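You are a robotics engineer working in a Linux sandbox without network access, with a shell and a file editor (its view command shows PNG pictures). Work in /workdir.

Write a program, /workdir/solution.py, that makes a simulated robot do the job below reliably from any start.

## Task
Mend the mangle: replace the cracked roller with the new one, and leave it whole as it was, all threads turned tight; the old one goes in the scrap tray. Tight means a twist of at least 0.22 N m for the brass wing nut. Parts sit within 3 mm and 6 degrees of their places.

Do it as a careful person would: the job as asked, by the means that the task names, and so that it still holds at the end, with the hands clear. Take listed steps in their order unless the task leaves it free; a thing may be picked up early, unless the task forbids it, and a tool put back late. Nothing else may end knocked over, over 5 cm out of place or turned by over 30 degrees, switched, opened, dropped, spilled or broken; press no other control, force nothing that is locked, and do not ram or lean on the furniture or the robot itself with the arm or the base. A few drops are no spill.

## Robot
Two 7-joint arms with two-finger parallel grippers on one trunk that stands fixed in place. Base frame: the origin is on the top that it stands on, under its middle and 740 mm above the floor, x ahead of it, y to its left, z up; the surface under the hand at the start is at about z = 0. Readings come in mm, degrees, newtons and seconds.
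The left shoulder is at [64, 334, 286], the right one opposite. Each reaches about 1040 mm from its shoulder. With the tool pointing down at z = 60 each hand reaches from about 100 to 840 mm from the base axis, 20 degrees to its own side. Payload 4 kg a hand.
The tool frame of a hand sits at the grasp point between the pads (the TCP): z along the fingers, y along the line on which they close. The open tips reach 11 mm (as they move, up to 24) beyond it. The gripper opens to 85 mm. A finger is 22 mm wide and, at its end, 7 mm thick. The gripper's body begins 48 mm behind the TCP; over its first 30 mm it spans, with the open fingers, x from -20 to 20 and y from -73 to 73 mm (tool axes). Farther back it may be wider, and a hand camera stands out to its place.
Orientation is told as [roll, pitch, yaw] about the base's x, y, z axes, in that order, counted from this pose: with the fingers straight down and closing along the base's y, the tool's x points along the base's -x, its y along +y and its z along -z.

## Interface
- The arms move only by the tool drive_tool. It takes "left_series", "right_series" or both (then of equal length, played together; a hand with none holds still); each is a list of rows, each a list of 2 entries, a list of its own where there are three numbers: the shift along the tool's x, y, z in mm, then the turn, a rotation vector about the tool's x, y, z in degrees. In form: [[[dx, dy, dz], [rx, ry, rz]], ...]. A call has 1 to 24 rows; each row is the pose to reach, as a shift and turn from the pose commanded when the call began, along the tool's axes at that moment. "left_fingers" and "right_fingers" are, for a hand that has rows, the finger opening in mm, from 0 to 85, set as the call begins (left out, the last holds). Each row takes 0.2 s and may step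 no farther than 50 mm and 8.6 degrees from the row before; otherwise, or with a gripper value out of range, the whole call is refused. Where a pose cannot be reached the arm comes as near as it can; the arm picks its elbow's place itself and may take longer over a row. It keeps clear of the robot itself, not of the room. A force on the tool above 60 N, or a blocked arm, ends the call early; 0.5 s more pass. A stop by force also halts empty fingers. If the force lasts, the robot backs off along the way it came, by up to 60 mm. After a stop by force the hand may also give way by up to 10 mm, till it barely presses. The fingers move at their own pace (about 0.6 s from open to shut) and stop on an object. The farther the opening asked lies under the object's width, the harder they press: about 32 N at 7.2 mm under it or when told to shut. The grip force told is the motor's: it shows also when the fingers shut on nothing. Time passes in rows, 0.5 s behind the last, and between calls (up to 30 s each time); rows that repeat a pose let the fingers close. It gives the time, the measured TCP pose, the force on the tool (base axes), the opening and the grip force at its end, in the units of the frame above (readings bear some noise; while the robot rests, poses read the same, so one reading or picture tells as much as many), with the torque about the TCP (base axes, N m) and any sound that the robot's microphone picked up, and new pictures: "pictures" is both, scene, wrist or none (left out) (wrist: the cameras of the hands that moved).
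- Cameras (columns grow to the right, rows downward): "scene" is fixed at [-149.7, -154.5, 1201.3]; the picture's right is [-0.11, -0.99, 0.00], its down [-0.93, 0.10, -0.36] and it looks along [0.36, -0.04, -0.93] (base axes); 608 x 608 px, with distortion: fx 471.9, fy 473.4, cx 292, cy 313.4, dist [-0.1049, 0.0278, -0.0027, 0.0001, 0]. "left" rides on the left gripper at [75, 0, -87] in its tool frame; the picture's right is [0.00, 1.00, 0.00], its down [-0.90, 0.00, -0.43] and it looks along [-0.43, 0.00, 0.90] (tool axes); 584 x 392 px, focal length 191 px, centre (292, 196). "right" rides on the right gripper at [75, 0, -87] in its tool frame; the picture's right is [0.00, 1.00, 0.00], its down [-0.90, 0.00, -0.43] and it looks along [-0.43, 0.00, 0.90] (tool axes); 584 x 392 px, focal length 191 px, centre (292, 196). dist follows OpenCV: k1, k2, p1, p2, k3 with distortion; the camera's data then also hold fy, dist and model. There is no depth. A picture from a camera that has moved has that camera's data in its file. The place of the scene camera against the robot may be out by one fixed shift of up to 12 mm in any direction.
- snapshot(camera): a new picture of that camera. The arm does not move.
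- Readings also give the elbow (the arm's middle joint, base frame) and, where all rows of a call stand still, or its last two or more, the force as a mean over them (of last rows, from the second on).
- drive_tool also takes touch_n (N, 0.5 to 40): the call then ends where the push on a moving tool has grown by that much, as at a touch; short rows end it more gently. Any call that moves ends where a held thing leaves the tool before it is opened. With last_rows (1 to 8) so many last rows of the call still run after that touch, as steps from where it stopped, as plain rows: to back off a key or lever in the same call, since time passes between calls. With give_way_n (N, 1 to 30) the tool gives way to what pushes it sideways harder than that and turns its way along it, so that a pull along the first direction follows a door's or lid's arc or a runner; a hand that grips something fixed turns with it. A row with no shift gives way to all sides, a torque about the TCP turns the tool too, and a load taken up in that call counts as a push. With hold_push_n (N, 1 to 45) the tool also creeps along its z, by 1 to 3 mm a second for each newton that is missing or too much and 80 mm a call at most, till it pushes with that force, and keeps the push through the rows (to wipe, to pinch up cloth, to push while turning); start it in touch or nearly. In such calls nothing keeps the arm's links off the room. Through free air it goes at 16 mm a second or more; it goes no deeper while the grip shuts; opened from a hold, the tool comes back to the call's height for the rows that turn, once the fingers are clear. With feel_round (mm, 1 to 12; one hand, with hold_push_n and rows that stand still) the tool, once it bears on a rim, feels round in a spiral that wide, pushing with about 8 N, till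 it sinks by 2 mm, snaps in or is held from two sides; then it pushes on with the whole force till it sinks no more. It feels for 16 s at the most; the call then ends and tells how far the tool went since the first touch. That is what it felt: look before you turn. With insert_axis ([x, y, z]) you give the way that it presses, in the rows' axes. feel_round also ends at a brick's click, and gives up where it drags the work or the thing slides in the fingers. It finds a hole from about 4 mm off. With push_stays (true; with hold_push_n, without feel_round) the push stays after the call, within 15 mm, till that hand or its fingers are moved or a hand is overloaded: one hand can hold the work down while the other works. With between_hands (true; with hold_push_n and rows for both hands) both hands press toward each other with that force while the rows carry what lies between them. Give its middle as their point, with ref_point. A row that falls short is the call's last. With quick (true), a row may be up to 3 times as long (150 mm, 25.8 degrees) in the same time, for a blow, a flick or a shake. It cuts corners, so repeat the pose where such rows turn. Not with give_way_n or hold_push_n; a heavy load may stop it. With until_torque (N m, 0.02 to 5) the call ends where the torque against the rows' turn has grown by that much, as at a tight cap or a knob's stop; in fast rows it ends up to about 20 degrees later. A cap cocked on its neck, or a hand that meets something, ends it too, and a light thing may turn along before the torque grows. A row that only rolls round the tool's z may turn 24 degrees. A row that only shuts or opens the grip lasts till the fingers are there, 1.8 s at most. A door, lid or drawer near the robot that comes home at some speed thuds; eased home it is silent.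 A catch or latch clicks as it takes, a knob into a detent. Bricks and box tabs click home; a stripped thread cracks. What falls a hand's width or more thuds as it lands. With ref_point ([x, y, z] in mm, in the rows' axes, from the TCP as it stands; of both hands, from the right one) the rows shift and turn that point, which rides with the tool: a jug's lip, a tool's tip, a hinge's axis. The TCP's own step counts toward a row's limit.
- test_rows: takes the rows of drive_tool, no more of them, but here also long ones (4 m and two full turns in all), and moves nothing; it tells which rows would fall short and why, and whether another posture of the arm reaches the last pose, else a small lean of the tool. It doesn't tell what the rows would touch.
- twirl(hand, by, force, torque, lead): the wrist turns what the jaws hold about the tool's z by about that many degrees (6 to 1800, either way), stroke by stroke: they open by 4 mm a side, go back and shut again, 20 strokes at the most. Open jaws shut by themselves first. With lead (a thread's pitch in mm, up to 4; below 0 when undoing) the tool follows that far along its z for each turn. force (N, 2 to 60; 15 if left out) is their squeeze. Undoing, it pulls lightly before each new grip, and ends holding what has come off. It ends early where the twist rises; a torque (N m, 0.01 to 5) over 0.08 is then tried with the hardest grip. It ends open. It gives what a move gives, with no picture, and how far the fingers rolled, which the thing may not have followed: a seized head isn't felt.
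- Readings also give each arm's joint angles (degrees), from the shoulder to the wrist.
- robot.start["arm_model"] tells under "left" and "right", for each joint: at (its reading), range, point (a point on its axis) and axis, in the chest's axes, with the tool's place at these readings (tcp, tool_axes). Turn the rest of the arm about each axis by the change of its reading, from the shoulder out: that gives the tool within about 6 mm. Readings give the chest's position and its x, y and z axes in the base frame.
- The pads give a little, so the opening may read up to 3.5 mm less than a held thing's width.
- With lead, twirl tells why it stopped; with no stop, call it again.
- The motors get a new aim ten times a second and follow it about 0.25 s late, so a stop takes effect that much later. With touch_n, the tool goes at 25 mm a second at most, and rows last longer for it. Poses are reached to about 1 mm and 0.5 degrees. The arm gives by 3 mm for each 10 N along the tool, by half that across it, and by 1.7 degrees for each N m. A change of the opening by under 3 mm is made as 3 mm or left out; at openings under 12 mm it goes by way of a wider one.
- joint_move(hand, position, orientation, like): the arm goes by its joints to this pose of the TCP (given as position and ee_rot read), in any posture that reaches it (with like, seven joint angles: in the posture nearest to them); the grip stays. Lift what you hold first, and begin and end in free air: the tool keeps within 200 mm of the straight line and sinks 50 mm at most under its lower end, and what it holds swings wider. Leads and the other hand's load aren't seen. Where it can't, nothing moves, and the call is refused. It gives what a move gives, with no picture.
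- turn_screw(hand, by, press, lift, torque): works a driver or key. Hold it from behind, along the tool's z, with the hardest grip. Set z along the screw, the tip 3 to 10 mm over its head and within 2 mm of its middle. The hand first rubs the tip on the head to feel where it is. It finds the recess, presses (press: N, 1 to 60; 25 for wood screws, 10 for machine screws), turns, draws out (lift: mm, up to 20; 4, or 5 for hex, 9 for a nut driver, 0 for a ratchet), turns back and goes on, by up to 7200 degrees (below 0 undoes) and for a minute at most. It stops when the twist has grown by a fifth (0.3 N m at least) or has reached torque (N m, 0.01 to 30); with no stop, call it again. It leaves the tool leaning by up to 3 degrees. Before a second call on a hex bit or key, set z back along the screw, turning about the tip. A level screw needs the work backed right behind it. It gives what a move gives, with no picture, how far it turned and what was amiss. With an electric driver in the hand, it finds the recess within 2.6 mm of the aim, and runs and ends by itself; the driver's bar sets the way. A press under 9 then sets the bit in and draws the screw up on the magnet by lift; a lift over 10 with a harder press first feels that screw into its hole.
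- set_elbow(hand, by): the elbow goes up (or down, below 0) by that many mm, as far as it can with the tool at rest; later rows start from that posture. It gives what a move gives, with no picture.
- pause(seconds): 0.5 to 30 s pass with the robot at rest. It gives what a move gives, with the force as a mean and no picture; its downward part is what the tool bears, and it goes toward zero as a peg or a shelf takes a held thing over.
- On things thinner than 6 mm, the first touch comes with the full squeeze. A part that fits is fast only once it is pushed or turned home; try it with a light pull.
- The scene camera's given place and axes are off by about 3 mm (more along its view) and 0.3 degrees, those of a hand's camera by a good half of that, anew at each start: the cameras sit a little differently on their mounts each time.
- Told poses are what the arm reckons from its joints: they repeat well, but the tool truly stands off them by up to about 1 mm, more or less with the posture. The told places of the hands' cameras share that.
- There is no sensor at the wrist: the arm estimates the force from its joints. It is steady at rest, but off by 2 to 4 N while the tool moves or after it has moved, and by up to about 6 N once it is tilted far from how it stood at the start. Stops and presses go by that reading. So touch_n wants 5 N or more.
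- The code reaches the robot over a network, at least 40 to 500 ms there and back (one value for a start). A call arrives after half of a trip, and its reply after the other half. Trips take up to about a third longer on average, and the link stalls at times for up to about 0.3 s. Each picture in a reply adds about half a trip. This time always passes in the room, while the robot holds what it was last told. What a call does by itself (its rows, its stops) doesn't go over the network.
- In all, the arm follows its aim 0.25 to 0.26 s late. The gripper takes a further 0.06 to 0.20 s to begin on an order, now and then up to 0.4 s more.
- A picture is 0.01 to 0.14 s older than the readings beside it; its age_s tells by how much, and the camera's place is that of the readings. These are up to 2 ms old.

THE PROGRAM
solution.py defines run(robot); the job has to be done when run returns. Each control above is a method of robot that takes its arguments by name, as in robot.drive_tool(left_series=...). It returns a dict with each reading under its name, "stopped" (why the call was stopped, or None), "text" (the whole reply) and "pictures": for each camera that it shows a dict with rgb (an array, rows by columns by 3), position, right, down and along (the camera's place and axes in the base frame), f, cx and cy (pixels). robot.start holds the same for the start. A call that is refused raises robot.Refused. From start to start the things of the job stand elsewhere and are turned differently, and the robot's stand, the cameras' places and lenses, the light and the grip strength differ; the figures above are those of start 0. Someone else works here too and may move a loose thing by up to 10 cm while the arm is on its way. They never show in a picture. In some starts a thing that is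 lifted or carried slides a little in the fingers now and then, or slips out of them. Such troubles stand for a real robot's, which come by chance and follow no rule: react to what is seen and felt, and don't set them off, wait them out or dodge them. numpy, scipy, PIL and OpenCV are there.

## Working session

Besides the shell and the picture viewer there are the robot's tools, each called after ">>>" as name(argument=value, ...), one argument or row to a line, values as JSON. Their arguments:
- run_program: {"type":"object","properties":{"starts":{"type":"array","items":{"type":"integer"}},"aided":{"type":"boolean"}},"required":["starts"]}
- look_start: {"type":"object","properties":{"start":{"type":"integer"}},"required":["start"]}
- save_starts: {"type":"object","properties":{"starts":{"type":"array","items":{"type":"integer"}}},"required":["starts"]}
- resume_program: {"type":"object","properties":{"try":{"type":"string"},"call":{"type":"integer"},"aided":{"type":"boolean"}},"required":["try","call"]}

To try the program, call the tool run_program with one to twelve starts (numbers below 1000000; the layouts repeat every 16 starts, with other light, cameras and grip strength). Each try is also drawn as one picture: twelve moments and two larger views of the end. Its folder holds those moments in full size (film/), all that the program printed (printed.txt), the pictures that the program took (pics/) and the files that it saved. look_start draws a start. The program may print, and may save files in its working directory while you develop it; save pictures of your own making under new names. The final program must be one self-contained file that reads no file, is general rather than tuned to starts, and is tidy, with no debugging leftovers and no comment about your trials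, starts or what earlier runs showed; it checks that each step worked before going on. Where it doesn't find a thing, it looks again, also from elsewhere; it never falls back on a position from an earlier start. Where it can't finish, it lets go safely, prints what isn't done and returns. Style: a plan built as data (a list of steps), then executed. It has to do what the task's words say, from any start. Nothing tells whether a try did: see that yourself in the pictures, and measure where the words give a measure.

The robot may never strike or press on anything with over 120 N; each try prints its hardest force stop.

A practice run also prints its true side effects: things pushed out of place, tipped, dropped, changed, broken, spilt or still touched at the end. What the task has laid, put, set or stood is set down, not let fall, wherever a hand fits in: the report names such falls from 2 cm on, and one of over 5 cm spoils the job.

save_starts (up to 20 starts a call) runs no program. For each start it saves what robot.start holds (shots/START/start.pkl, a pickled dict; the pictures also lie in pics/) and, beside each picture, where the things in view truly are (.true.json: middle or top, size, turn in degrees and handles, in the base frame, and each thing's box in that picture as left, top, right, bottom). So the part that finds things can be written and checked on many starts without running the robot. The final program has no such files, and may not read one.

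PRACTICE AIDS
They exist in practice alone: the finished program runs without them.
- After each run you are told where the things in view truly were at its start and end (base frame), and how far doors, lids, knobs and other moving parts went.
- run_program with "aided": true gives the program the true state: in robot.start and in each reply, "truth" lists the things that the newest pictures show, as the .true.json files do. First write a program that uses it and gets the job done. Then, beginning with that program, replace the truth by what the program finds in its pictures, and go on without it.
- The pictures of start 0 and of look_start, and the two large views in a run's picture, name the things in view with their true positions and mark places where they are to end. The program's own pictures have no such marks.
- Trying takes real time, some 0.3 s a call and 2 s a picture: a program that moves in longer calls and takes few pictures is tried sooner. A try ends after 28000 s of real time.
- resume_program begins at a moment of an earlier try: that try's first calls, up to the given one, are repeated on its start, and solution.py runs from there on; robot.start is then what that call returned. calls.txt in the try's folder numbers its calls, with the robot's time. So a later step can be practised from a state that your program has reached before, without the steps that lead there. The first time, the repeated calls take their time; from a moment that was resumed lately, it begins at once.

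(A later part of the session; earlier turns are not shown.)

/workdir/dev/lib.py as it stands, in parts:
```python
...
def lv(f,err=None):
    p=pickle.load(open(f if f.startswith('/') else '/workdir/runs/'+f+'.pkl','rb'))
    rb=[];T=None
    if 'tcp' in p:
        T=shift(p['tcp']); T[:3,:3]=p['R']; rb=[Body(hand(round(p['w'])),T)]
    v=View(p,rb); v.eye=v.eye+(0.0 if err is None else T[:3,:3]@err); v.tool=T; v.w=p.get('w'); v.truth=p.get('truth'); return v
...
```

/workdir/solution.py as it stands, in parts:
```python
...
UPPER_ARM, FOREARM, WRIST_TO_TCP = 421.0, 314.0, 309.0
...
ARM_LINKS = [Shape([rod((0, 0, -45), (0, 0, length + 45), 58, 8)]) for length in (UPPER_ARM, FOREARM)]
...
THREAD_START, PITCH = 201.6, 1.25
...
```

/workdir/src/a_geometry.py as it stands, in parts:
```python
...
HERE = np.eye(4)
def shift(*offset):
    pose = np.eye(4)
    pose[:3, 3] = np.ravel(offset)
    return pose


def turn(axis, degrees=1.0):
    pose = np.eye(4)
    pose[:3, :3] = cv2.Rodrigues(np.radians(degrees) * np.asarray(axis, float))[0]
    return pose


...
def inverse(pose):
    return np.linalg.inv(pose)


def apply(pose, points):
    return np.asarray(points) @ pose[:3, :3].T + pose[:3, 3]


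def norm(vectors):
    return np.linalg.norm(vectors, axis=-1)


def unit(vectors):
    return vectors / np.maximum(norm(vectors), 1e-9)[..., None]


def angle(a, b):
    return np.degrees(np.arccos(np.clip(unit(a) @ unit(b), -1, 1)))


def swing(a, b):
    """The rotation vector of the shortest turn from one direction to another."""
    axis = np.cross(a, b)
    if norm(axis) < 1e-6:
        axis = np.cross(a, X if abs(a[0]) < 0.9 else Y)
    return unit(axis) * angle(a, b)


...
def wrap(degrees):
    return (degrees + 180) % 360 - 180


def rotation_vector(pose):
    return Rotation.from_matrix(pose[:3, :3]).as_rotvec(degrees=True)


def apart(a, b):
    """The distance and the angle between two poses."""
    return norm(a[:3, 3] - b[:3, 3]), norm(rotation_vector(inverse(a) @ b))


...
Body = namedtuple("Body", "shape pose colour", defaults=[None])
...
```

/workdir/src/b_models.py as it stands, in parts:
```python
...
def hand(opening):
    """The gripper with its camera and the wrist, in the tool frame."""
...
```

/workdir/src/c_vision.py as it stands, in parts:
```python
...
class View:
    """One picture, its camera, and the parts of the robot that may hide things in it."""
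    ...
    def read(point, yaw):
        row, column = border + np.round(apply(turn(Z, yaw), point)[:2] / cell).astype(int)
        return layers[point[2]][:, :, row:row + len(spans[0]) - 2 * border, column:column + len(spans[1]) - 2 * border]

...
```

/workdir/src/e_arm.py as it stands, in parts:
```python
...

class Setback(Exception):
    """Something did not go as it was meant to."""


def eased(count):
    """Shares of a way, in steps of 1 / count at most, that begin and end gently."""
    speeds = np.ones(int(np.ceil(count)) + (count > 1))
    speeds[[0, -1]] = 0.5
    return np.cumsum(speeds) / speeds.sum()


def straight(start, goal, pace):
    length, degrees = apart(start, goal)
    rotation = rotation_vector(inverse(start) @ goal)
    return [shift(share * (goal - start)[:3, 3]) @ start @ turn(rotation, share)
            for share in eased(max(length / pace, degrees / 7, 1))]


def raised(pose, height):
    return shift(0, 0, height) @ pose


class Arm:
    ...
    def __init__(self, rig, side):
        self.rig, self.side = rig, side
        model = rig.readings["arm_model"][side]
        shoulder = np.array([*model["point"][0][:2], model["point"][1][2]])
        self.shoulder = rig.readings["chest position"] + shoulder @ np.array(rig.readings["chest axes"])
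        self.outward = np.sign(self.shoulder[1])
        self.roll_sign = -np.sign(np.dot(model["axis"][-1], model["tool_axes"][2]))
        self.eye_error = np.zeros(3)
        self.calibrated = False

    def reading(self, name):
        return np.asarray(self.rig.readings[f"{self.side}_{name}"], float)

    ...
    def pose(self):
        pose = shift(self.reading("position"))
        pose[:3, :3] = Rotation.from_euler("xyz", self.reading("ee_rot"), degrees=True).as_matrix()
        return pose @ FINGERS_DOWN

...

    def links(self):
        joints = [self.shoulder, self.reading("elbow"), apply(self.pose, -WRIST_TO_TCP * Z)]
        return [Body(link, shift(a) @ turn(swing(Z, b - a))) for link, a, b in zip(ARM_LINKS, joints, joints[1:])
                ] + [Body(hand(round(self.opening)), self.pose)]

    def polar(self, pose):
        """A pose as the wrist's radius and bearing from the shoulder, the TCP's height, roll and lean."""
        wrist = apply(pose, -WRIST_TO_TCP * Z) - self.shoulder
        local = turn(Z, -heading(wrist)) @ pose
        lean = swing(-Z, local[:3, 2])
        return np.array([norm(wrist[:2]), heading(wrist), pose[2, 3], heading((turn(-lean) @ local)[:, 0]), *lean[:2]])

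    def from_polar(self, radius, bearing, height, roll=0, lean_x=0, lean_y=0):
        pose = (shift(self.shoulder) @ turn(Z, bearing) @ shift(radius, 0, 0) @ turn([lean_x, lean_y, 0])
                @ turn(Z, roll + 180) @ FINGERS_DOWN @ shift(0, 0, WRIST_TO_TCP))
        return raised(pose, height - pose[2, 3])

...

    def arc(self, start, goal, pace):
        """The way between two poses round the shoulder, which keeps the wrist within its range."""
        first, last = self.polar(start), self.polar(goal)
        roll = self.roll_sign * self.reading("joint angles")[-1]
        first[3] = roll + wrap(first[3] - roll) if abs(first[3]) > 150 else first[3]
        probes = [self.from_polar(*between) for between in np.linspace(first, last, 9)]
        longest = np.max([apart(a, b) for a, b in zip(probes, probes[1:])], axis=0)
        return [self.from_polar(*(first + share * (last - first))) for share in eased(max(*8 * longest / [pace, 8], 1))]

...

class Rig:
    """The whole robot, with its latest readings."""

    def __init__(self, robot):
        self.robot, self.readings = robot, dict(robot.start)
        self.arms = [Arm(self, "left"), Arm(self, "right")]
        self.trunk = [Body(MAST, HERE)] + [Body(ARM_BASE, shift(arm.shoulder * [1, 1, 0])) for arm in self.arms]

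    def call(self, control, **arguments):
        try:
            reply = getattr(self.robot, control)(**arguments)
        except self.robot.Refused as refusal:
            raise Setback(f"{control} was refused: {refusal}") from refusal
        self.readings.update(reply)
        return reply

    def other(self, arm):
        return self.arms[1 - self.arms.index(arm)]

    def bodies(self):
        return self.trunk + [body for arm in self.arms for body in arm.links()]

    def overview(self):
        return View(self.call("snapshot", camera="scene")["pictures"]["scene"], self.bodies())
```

View /workdir/dev/a.png

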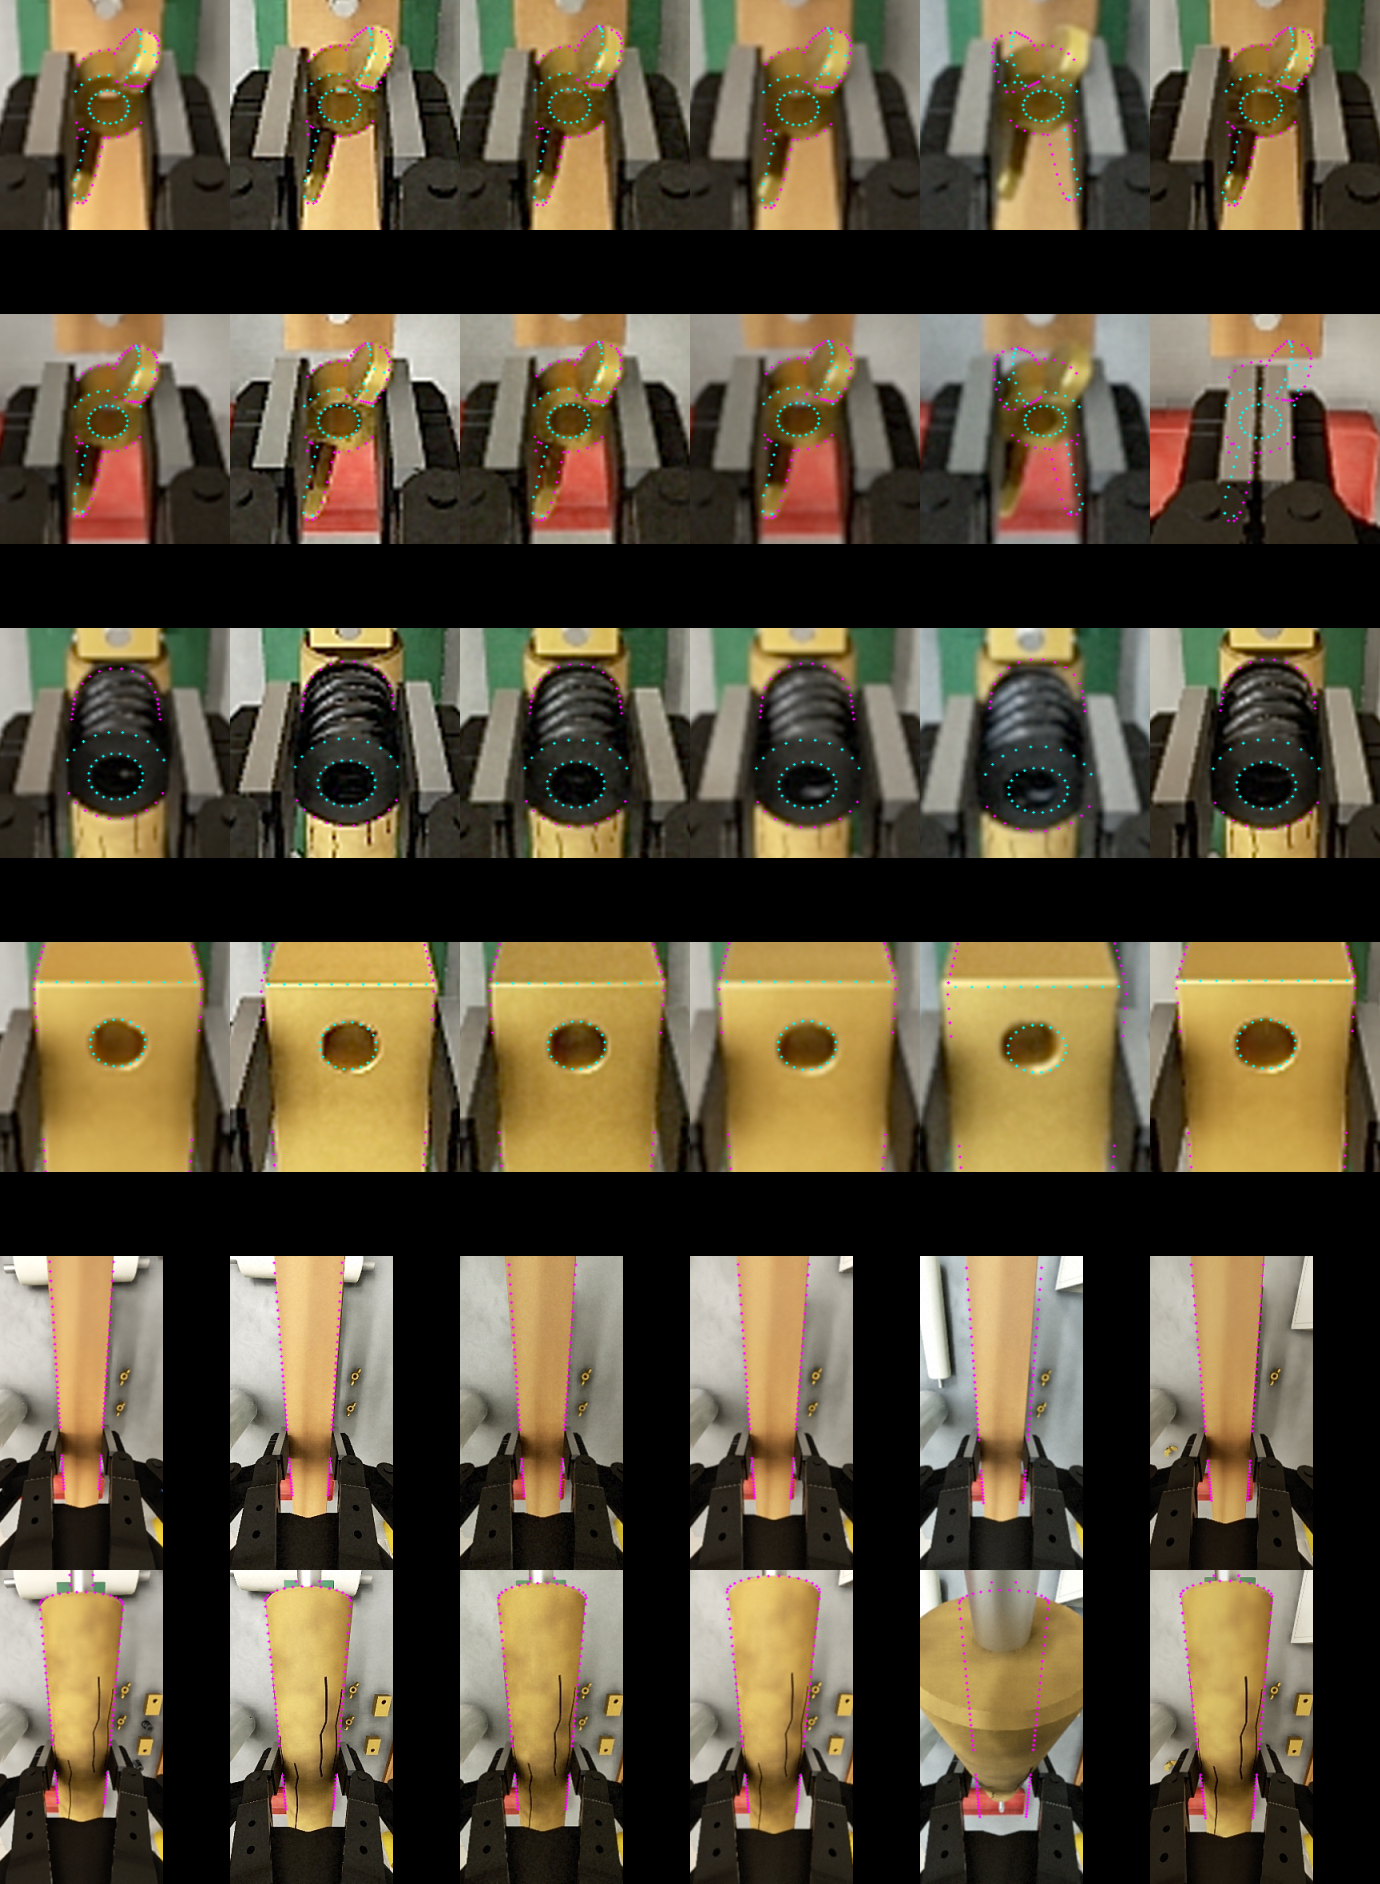

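```bash
cd /workdir; for s in 14 0; do grep -A14 "^old_hov" runs/010_start$s/printed.txt | cut -c1-170; done; for s in 0 6 10 13 14 20; do grep -A1 -E "^(bar|old)_(held|low)" runs/010_start$s/printed.txt | cut -c1-150 | paste - - | sed 's/  */ /g' | grep -v '^--' | cut -c1-220 | head -2; done; python dev/t_hand.py s1 b1
```

```text
old_hov t 387.1 p [245.2, -299.7, 239.7] r [-0.3, 0.1, -89.9] F [-0.1, 0.3, -0.3] T [-0.14, 0.09, 0.03] w 70.8 g 0.0  ..
       cracked ([245.0, -250.0, 126.0], -90.0, 0, [103.0, 148.0])
old_grip t 392.8 p [245.0, -249.4, 137.5] r [0.2, 0.0, -90.0] F [-0.7, -0.2, -0.6] T [0.1, -0.1, 0.2] w 44.7 g 34.6  ..
       cracked ([245.0, -250.0, 126.0], -90.0, 0, [103.0, 148.0])
old_held t 396.5 p [244.8, -250.3, 275.4] r [0.0, 0.1, -90.2] F [0.1, -1.1, -6.1] T [0.1, 0.04, 0.02] w 44.7 g 34.6  ..
       cracked ([245.0, -252.0, 265.0], -90.0, 36, [173.0, 357.0])
old_low t 401.7 p [171.8, -609.6, 50.9] r [0.1, -0.6, -180.0] F [0.8, 0.4, -2.1] T [0.01, 0.1, 0.03] w 44.7 g 34.8  ..
       cracked ([172.0, -608.0, 36.0], -180.0, 8, [-1.0, 73.0])
  set t 404.1 p [170.5, -609.9, 45.2] r [-0.2, -0.9, 180.0] F [-1.3, 0.4, -3.3] T [-0.15, 0.15, -0.06] w 44.7 g 34.5  stopped in row 7 (right hand):..he tool changed by a
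old_open t 405.1 p [171.1, -610.2, 44.7] r [0.1, -0.2, 179.9] F [0.5, -0.5, -1.3] T [0.12, 0.07, 0.07] w 60.1 g 0.0  ..
       cracked ([172.0, -609.0, 30.0], 180.0, 6, [1.0, 59.0])
old_left t 407.4 p [120.8, -610.2, 79.0] r [0.0, -0.1, -180.0] F [1.2, -0.2, -1.2] T [-0.06, 0.05, 0.12] w 60.1 g 0.1  ..
       cracked ([172.0, -609.0, 30.0], 180.0, 6, [1.0, 59.0])
old_hov t 430.2 p [244.4, -300.5, 239.7] r [-0.2, 0.3, -89.9] F [0.0, -0.6, 1.3] T [0.02, 0.08, -0.01] w 70.7 g 0.1  ..
       cracked ([245.0, -250.0, 126.0], -90.0, 0, [103.0, 148.0])
old_grip t 437.0 p [244.6, -249.7, 137.4] r [0.2, 0.3, -89.8] F [-0.3, -1.5, 1.1] T [0.49, 0.21, 0.24] w 44.8 g 31.6  ..
       cracked ([245.0, -250.0, 126.0], -90.0, 0, [103.0, 148.0])
old_held t 441.2 p [245.8, -250.1, 275.6] r [-0.2, 0.1, -90.2] F [0.6, -1.1, -4.3] T [0.22, 0.22, -0.14] w 44.8 g 31.6  ..
       cracked ([246.0, -250.0, 264.0], -90.0, 1, [241.0, 287.0])
old_low t 448.5 p [170.4, -611.0, 50.6] r [-0.1, 0.0, 179.9] F [0.2, -0.6, -4.1] T [0.2, 0.1, -0.06] w 44.8 g 31.7  ..
       cracked ([170.0, -611.0, 33.0], 180.0, 5, [9.0, 58.0])
  set t 451.5 p [170.3, -610.9, 43.3] r [-0.1, 0.0, 180.0] F [0.0, -0.5, -3.3] T [0.12, 0.16, -0.09] w 44.8 g 32.2  stopped in row 8 (right hand):..he tool changed by as 
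old_open t 453.7 p [170.7, -610.0, 42.9] r [-0.2, 0.0, 180.0] F [-0.2, -0.9, -0.2] T [0.09, 0.09, -0.1] w 60.5 g 0.0  ..
       cracked ([170.0, -611.0, 26.0], 180.0, 6, [2.0, 51.0])
old_left t 456.5 p [120.3, -610.0, 78.0] r [-0.2, 0.3, -180.0] F [1.0, -1.1, 0.4] T [0.25, 0.17, -0.06] w 60.5 g 0.2  ..
       cracked ([170.0, -611.0, 26.0], 180.0, 6, [2.0, 51.0])
bar_held t 287.7 p [245.2, -250.4, 275.5] r [0.3, 0.3, -89.8] F [0.6, 0.2, -1.1] T [0.04, 0.15, -0.06] w 33.9 g 31.3 ..	 bar ([245.0, -250.0, 258.0], -89.0, 1, [249.0, 267.0])
bar_low t 293.0 p [488.7, -400.1, 37.0] r [0.1, 0.2, -89.8] F [0.8, 0.1, 0.0] T [-0.05, 0.23, -0.08] w 33.9 g 31.3 ..	 bar ([489.0, -400.0, 19.0], -90.0, 1, [11.0, 28.0])
bar_held t 257.6 p [245.4, -250.1, 275.0] r [-0.4, 0.0, -89.8] F [0.1, 0.9, -1.2] T [-0.16, 0.18, -0.13] w 34.0 g 44.4 ..	 bar ([246.0, -250.0, 258.0], -90.0, 0, [250.0, 266.0])
bar_low t 261.9 p [490.8, -398.3, 37.2] r [-0.2, 0.0, -90.2] F [1.1, 1.3, 0.2] T [-0.22, 0.26, -0.14] w 34.0 g 43.7 ..	 bar ([491.0, -398.0, 20.0], -90.0, 0, [12.0, 28.0])
bar_held t 272.5 p [245.1, -250.3, 274.8] r [0.0, 0.1, -89.7] F [-1.2, -2.1, -1.1] T [0.44, -0.12, -0.01] w 34.1 g 28.9 ..	 bar ([245.0, -250.0, 258.0], -89.0, 0, [249.0, 266.0])
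bar_low t 278.4 p [491.5, -400.9, 35.9] r [0.0, 0.1, -89.7] F [-1.7, 0.2, -0.2] T [0.08, -0.16, 0.04] w 34.1 g 28.6 ..	 bar ([491.0, -401.0, 19.0], -89.0, 0, [10.0, 27.0])
bar_held t 253.4 p [245.0, -249.7, 275.2] r [-0.1, 0.0, -89.8] F [-0.9, 2.8, -1.9] T [-0.31, -0.09, -0.14] w 34.1 g 37.9 ..	 bar ([245.0, -249.0, 258.0], -90.0, 0, [250.0, 266.0])
bar_low t 257.6 p [490.0, -399.9, 37.0] r [0.2, 0.0, -89.8] F [-0.5, 1.5, -2.3] T [-0.19, -0.1, 0.04] w 34.1 g 37.6 ..	 bar ([490.0, -399.0, 20.0], -90.0, 1, [12.0, 29.0])
bar_held t 264.2 p [245.0, -250.1, 274.9] r [-0.2, 0.1, -90.4] F [0.4, -0.5, -2.3] T [-0.08, 0.1, -0.06] w 34.0 g 34.8 ..	 bar ([244.0, -250.0, 258.0], -90.0, 0, [250.0, 266.0])
bar_low t 268.7 p [489.4, -399.6, 36.3] r [-0.1, 0.0, -90.5] F [-0.8, 0.1, -3.0] T [-0.02, -0.14, 0.06] w 34.0 g 34.2 ..	 bar ([489.0, -400.0, 20.0], -90.0, 0, [11.0, 28.0])
bar_held t 293.9 p [245.3, -250.1, 275.3] r [0.0, 0.0, -90.1] F [-1.3, -1.1, -1.3] T [0.29, -0.12, -0.09] w 33.9 g 41.5 ..	 bar ([245.0, -249.0, 258.0], -90.0, 0, [249.0, 267.0])
bar_low t 300.0 p [489.6, -398.8, 37.3] r [0.0, 0.0, -90.0] F [-1.2, -0.8, -0.8] T [0.19, -0.18, -0.11] w 33.9 g 41.6 ..	 bar ([490.0, -397.0, 21.0], -90.0, 0, [12.0, 30.0])
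s1  0 | dropped | dropped
s1  6 | -1.1  0.6  -2.5 q0.33 ;  1.5 -3.0  -6.2 q0.39 T -0.0  0.7 1 |  0.0 -0.8  -1.8 q0.33 ;  0.9 -2.0  -1.9 q0.34 T -0.1  0.2 1
s1 10 |  2.2 -2.0   2.8 q0.33 ;  3.1 -3.2   2.3 q0.34 T  0.2 -0.4 0 |  0.5 -0.3  -0.1 q0.39 ;  1.0 -1.0  -0.3 q0.41 T -0.1  0.7 1
s1 13 | -1.0  1.8   0.2 q0.39 ; -0.6  1.2  -0.0 q0.40 T -0.0 -0.1 0 | -0.4  0.6   0.4 q0.40 ;  0.0 -0.0   0.0 q0.40 T -0.2 -0.4 0
s1 14 | -1.3  1.9   0.0 q0.43 ; -0.8  1.2  -0.3 q0.42 T  0.6  0.7 0 | -0.5  1.6  -0.1 q0.42 ;  0.1  0.7  -0.5 q0.41 T  0.8 -0.7 0
s1 20 | -0.0  0.3  -0.8 q0.43 ;  0.6 -0.6  -1.1 q0.42 T  0.6  1.1 0 | -0.3 -0.6  -0.5 q0.39 ;  0.2 -1.3  -0.8 q0.40 T -0.7  0.2 0
b1  0 | -0.2  0.7  -0.4 q0.50 ; -0.1  0.4  -0.3 q0.50 T  0.9  0.3 1 | -3.6  1.3  -0.6 q0.36 ; -2.4 -2.6   5.5 q0.38 T -0.1  0.4 22
b1  6 |  1.6 -1.9   0.5 q0.38 ;  2.4 -2.8   1.1 q0.41 T  0.3  0.1 0 |  0.9 -1.2   0.3 q0.41 ;  1.2 -1.6   0.6 q0.40 T  0.3  0.3 0
b1 10 |  0.4  0.2  -0.3 q0.50 ;  0.6 -0.1   0.0 q0.49 T  0.1 -0.3 0 |  0.9 -0.2   0.0 q0.43 ;  1.2 -0.6   0.3 q0.40 T  0.0  0.3 1
b1 13 |  0.1  0.4   0.2 q0.38 ;  0.4 -0.2   0.6 q0.39 T -0.6 -0.1 1 |  1.0 -0.6   0.6 q0.36 ;  1.4 -1.2   0.7 q0.37 T  0.6 -0.1 1
b1 14 | dropped | dropped
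b1 20 |  1.1 -0.4   0.3 q0.42 ;  1.4 -0.8   0.5 q0.42 T  0.5  0.3 1 |  0.9 -0.5  -0.0 q0.36 ;  1.1 -0.7   0.1 q0.35 T  0.5 -0.3 1
```

```bash
cd /workdir; python - <<'E'
import re
p='src/e_arm.py'; s=open(p).read()
s=s.replace('''def straight(start, goal, pace):
    length, degrees = apart(start, goal)
    rotation = rotation_vector(inverse(start) @ goal)
    return [shift(share * (goal - start)[:3, 3]) @ start @ turn(rotation, share)
            for share in eased(max(length / pace, degrees / 7, 1))]
''','''def between(start, goal, share):
    return shift(share * (goal - start)[:3, 3]) @ start @ turn(rotation_vector(inverse(start) @ goal), share)


def straight(start, goal, pace):
    length, degrees = apart(start, goal)
    return [between(start, goal, share) for share in eased(max(length / pace, degrees / 7, 1))]
''')
s=s.replace('''        self.eye_error = np.zeros(3)
        self.calibrated = False
''','''        self.eye_error = np.zeros(3)
        self.aim = self.pose
''')
a=s.index('    def links(self):'); b=s.index('    def polar(')
s=s[:a]+'''    def links(self, pose, opening, elbow):
        joints = [self.shoulder, elbow, apply(pose, -WRIST_TO_TCP * Z)]
        return [Body(link, shift(a) @ turn(swing(Z, b - a))) for link, a, b in zip(ARM_LINKS, joints, joints[1:])
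                ] + [Body(hand(round(opening)), pose)]

    def elbow(self, pose):
        """Where the elbow is for a pose, when it stands upright."""
        wrist = apply(pose, -WRIST_TO_TCP * Z) - self.shoulder
        span = norm(wrist)
        rise = np.degrees(np.arccos((span ** 2 + UPPER_ARM ** 2 - FOREARM ** 2) / (2 * span * UPPER_ARM)))
        return self.shoulder + UPPER_ARM * apply(turn(unit(np.cross(wrist, Z)), rise), unit(wrist))

'''+s[b:]
s=s.replace('''        wrist = apply(pose, -WRIST_TO_TCP * Z) - self.shoulder
        radius, bearing, _, roll = self.polar(pose)[:4]
        span = norm(wrist)
        if not 249 < span < 722 or radius < 100 or abs(bearing) > 125 or abs(roll) > 160:
            return np.inf
        bend = np.degrees(np.arccos((span ** 2 + FOREARM ** 2 - UPPER_ARM ** 2) / (2 * span * FOREARM)))
        if angle(apply(turn(unit(np.cross(Z, wrist)), bend), wrist), pose[:3, 2]) > 113:
            return np.inf
''','''        wrist = apply(pose, -WRIST_TO_TCP * Z)
        radius, bearing, _, roll = self.polar(pose)[:4]
        span = norm(wrist - self.shoulder)
        if not (249 < span < 722 and radius > 100 and abs(bearing) < 125 and abs(roll) < 160
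                and angle(wrist - self.elbow(pose), pose[:3, 2]) < 113):
            return np.inf
''')
a=s.index('    def arc(self'); b=s.index('class Rig')
s=s[:a]+'''    def arc(self, start, goal, bulge=0):
        """The way between two poses round the shoulder, which keeps the wrist within its range."""
        first, last = self.polar(start), self.polar(goal)
        roll = self.roll_sign * self.reading("joint angles")[-1]
        first[3] = roll + wrap(first[3] - roll) if abs(first[3]) > 150 else first[3]

        def along(share):
            radius, *rest = first + share * (last - first)
            return self.from_polar(radius + bulge * np.sin(np.pi * share), *rest)

        steps = [apart(along(share), along(share + 0.05)) for share in np.arange(0, 1, 0.05)]
        return [along(share) for share in eased(max(*20 * np.max(steps, axis=0) / [TRAVEL_PACE, 8], 1))]

    def drive(self, rows, fingers=None, **options):
        """Drive the rows and keep track of the commanded pose; the answer is why the arm stopped, if it did."""
        options[f"{self.side}_series"] = np.round(rows, 3).tolist()
        if fingers is not None:
            options[f"{self.side}_fingers"] = float(min(fingers, WIDE_OPEN))
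        stopped = self.rig.call("drive_tool", **options)["stopped"]
        unloaded = norm(self.reading("wrist_force")) < 5
        self.aim = between(self.aim @ shift(rows[-1][0]) @ turn(rows[-1][1]), self.pose, 1 if stopped else 0.3 * unloaded)
        return stopped

    def follow(self, poses, **options):
        while poses:
            steps = [inverse(self.aim) @ pose for pose in poses[:24]]
            rows = list(itertools.takewhile(lambda row: norm(row[1]) < 170,
                                            [(step[:3, 3], rotation_vector(step)) for step in steps]))
            if stopped := self.drive(rows, **options):
                return stopped
            length, degrees = apart(self.pose, poses[len(rows) - 1])
            if length > 12 or degrees > 5:
                self.aim = self.pose
                raise Setback("the arm fell short of its aim")
            poses = poses[len(rows):]
        return None

    def run(self, poses, **options):
        if stopped := self.follow(poses, **options):
            raise Setback(stopped)

    def rise(self, height, pace, **options):
        """Go straight up, or down if the height is negative."""
        return self.follow(straight(self.aim, raised(self.aim, height), pace), **options)

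    def fingers(self, opening):
        self.drive(np.zeros((1, 2, 3)), opening)

    def twist(self, degrees, step, about=HERE, **options):
        """Turn about the z of a frame given in the tool's, and follow the stud's thread along it."""
        axis, point = about[:3, 2], about[:3, 3]
        return self.drive([(point - apply(turn(axis, part), point) + axis * PITCH * part / 360, axis * part)
                           for part in np.linspace(0, degrees, int(abs(degrees) / step) + 2)[1:]], **options)

    def look(self):
        picture = self.rig.call("snapshot", camera=self.side)["pictures"][self.side]
        return View(picture, self.rig.bodies(), self.eye_error)


'''+s[b:]
s=s.replace('''        return self.trunk + [body for arm in self.arms for body in arm.links()]
''','''        return self.trunk + [link for arm in self.arms for link in arm.bodies()]
''')
s=s.replace('''    def elbow(self, pose):''','''    def bodies(self):
        return self.links(self.pose, self.opening, self.reading("elbow"))

    def elbow(self, pose):''')
s=s.replace('''class Setback(Exception):''','''WIDE_OPEN = 85
TRAVEL_PACE, NEAR_PACE, TOUCH_PACE = 40.0, 5.0, 1.2  # mm for each row


class Setback(Exception):''')
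open(p,'w').write(s)
E
python --version; grep -n "Python\|python" runs/011_start0/printed.txt | head -2; tail -12 runs/011_start0/log.txt | cut -c1-420; grep -h "^n1_held" -A1 runs/010_start20/printed.txt; python - <<'E'
import sys; sys.path.insert(0,'/workdir/dev')
from lib import *
for f in sorted(glob.glob('/workdir/runs/010_start20/*.pkl'),key=os.path.getmtime):
    v=lv(f)
    for t in v.truth:
        if 'nut' in t['name'] and t['tilt']>20: print(os.path.basename(f),t['centre'],t['yaw'],t['tilt'],t['foot_top_z'],round(norm(t['centre']-v.eye)))
E
```

```text
Python 3.13.15
  #37 drive r <module><_run_code<_run_module_as_main n1 t59.5 p[346.2,-165.6,359.7] r[0.0,-0.3,-59.8] F[0.8,-1.2,-0.3] Tz-0.1 w85.1 g0.2 q[29,2,-1,94,0,83,90] ez706 
   err [-0.28, 0.62, 0.3] 0.36
  #38 drive r <module><_run_code<_run_module_as_main n1 t60.5 p[345.5,-164.5,360.7] r[-0.1,0.4,-59.8] F[0.0,-1.1,-0.7] Tz-0.1 w85.1 g0.1 q[28,2,-1,94,0,84,91] ez706 
   err [0.42, -0.48, -0.7] 0.46
  #39 drive r <module><_run_code<_run_module_as_main n1 t61.5 p[346.3,-165.4,359.2] r[0.3,0.1,-59.8] F[-0.1,-0.7,-0.3] Tz-0.1 w85.1 g0.0 q[28,2,-1,95,0,83,91] ez706 
   err [-0.38, 0.42, 0.8] 0.37
  #40 drive r <module><_run_code<_run_module_as_main n1 t62.6 p[345.1,-164.2,360.5] r[0.0,-0.3,-60.3] F[0.6,-1.1,0.1] Tz-0.05 w85.1 g0.0 q[29,2,-1,94,0,83,89] ez706 
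  #41 set_e r <module><_run_code<_run_module_as_main n0 t63.7 p[345.2,-164.3,360.4] r[0.0,-0.3,-60.3] F[0.6,-1.1,-0.2] Tz-0.06 w85.1 g0.0 q[29,2,-1,94,0,83,90] ez706 
  #42 drive r go<<module><_run_code n14 t67.3 p[342.8,-228.1,379.6] r[0.0,-0.2,-160.1] F[0.9,0.6,0.7] Tz0.07 w85.1 g0.0 q[23,-2,3,95,0,87,0] ez706 
{'stopped': None, 'text': 'right hand would fall short: row 2 (row 2: joint 4 at its end (1 is at the shoulder); short by 18.0 mm and 0.0 degrees; no clear posture reaches the last pose from here; it does with the tool turned by [0.0, 15.0, 0.0] degrees about the base axes)', 'right hand would fall short': 'row 2 (row 2: joint 4 at its end (1 is at the shoulder); short by 18.0 mm and 0.0 degrees; no clear posture rea
{'stopped': None, 'text': "right hand would fall short: row 2 (row 2: the arm would meet the robot's body; short by 103.0 mm and 0.0 degrees; no clear posture reaches the last pose from here)", 'right hand would fall short': "row 2 (row 2: the arm would meet the robot's body; short by 103.0 mm and 0.0 degrees; no clear posture reaches the last pose from here)", 'truth': [{'name': 'new roller', 'centre': [237.0, -59.0
{'stopped': None, 'text': 'right hand would fall short: row 1, 2 (row 1: joint 4, 6 at its end (1 is at the shoulder); short by 294.0 mm and 30.0 degrees; no clear posture reaches the last pose from here)', 'right hand would fall short': 'row 1, 2 (row 1: joint 4, 6 at its end (1 is at the shoulder); short by 294.0 mm and 30.0 degrees; no clear posture reaches the last pose from here)', 'truth': [{'name': 'new roller
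n1_held t 266.7 p [244.3, -390.0, 271.1] r [0.0, 0.3, -89.9] F [0.1, -1.2, -0.3] T [0.31, -0.06, -0.13] w 14.8 g 0.1  ..
       nut ([195.0, -376.0, 152.0], -3.0, 97, [129.0, 175.0])
n1_held.pkl [195.0, -376.0, 152.0] -3.0 97 [129.0, 175.0] 221
n1_low.pkl [70.0, -467.0, 8.0] 31.0 90 [-6.0, 21.0] 367
n1_open.pkl [70.0, -467.0, 8.0] 31.0 90 [-6.0, 21.0] 363
n1_left.pkl [70.0, -467.0, 8.0] 31.0 90 [-6.0, 21.0] 348
bar_hov.pkl [70.0, -467.0, 8.0] 31.0 90 [-6.0, 21.0] 438
bar_grip.pkl [70.0, -467.0, 8.0] 31.0 90 [-6.0, 21.0] 442
bar_held.pkl [70.0, -467.0, 8.0] 31.0 90 [-6.0, 21.0] 492
bar_low.pkl [70.0, -467.0, 8.0] 31.0 90 [-6.0, 21.0] 459
bar_open.pkl [70.0, -467.0, 8.0] 31.0 90 [-6.0, 21.0] 456
bar_left.pkl [70.0, -467.0, 8.0] 31.0 90 [-6.0, 21.0] 452
s0_hov.pkl [70.0, -467.0, 8.0] 31.0 90 [-6.0, 21.0] 529
s0_grip.pkl [70.0, -467.0, 8.0] 31.0 90 [-6.0, 21.0] 536
s0_held.pkl [70.0, -467.0, 8.0] 31.0 90 [-6.0, 21.0] 586
s0_low.pkl [70.0, -467.0, 8.0] 31.0 90 [-6.0, 21.0] 330
s0_open.pkl [70.0, -467.0, 8.0] 31.0 90 [-6.0, 21.0] 324
s0_left.pkl [70.0, -467.0, 8.0] 31.0 90 [-6.0, 21.0] 321
s1_hov.pkl [70.0, -467.0, 8.0] 31.0 90 [-6.0, 21.0] 367
s1_grip.pkl [70.0, -467.0, 8.0] 31.0 90 [-6.0, 21.0] 314
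s1_held.pkl [70.0, -467.0, 8.0] 31.0 90 [-6.0, 21.0] 395
s1_low.pkl [70.0, -467.0, 8.0] 31.0 90 [-6.0, 21.0] 318
s1_open.pkl [70.0, -467.0, 8.0] 31.0 90 [-6.0, 21.0] 314
s1_left.pkl [70.0, -467.0, 8.0] 31.0 90 [-6.0, 21.0] 316
b1_hov.pkl [70.0, -467.0, 8.0] 31.0 90 [-6.0, 21.0] 369
b1_grip.pkl [70.0, -467.0, 8.0] 31.0 90 [-6.0, 21.0] 295
b1_held.pkl [70.0, -467.0, 8.0] 31.0 90 [-6.0, 21.0] 392
b1_low.pkl [70.0, -467.0, 8.0] 31.0 90 [-6.0, 21.0] 365
b1_open.pkl [70.0, -467.0, 8.0] 31.0 90 [-6.0, 21.0] 363
b1_left.pkl [70.0, -467.0, 8.0] 31.0 90 [-6.0, 21.0] 378
b0_hov.pkl [70.0, -467.0, 8.0] 31.0 90 [-6.0, 21.0] 523
b0_grip.pkl [70.0, -467.0, 8.0] 31.0 90 [-6.0, 21.0] 517
b0_held.pkl [70.0, -467.0, 8.0] 31.0 90 [-6.0, 21.0] 580
b0_low.pkl [70.0, -467.0, 8.0] 31.0 90 [-6.0, 21.0] 451
b0_open.pkl [70.0, -467.0, 8.0] 31.0 90 [-6.0, 21.0] 449
b0_left.pkl [70.0, -467.0, 8.0] 31.0 90 [-6.0, 21.0] 432
old_hov.pkl [70.0, -467.0, 8.0] 31.0 90 [-6.0, 21.0] 438
old_grip.pkl [70.0, -467.0, 8.0] 31.0 90 [-6.0, 21.0] 404
old_held.pkl [70.0, -467.0, 8.0] 31.0 90 [-6.0, 21.0] 492
old_low.pkl [70.0, -467.0, 8.0] 31.0 90 [-6.0, 21.0] 260
old_open.pkl [70.0, -467.0, 8.0] 31.0 90 [-6.0, 21.0] 256
old_left.pkl [70.0, -467.0, 8.0] 31.0 90 [-6.0, 21.0] 245
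empty0.pkl [70.0, -467.0, 8.0] 31.0 90 [-6.0, 21.0] 506
empty1.pkl [70.0, -467.0, 8.0] 31.0 90 [-6.0, 21.0] 453
empty2.pkl [70.0, -467.0, 8.0] 31.0 90 [-6.0, 21.0] 366
sc.pkl [70.0, -467.0, 8.0] 31.0 90 [-6.0, 21.0] 1237
```

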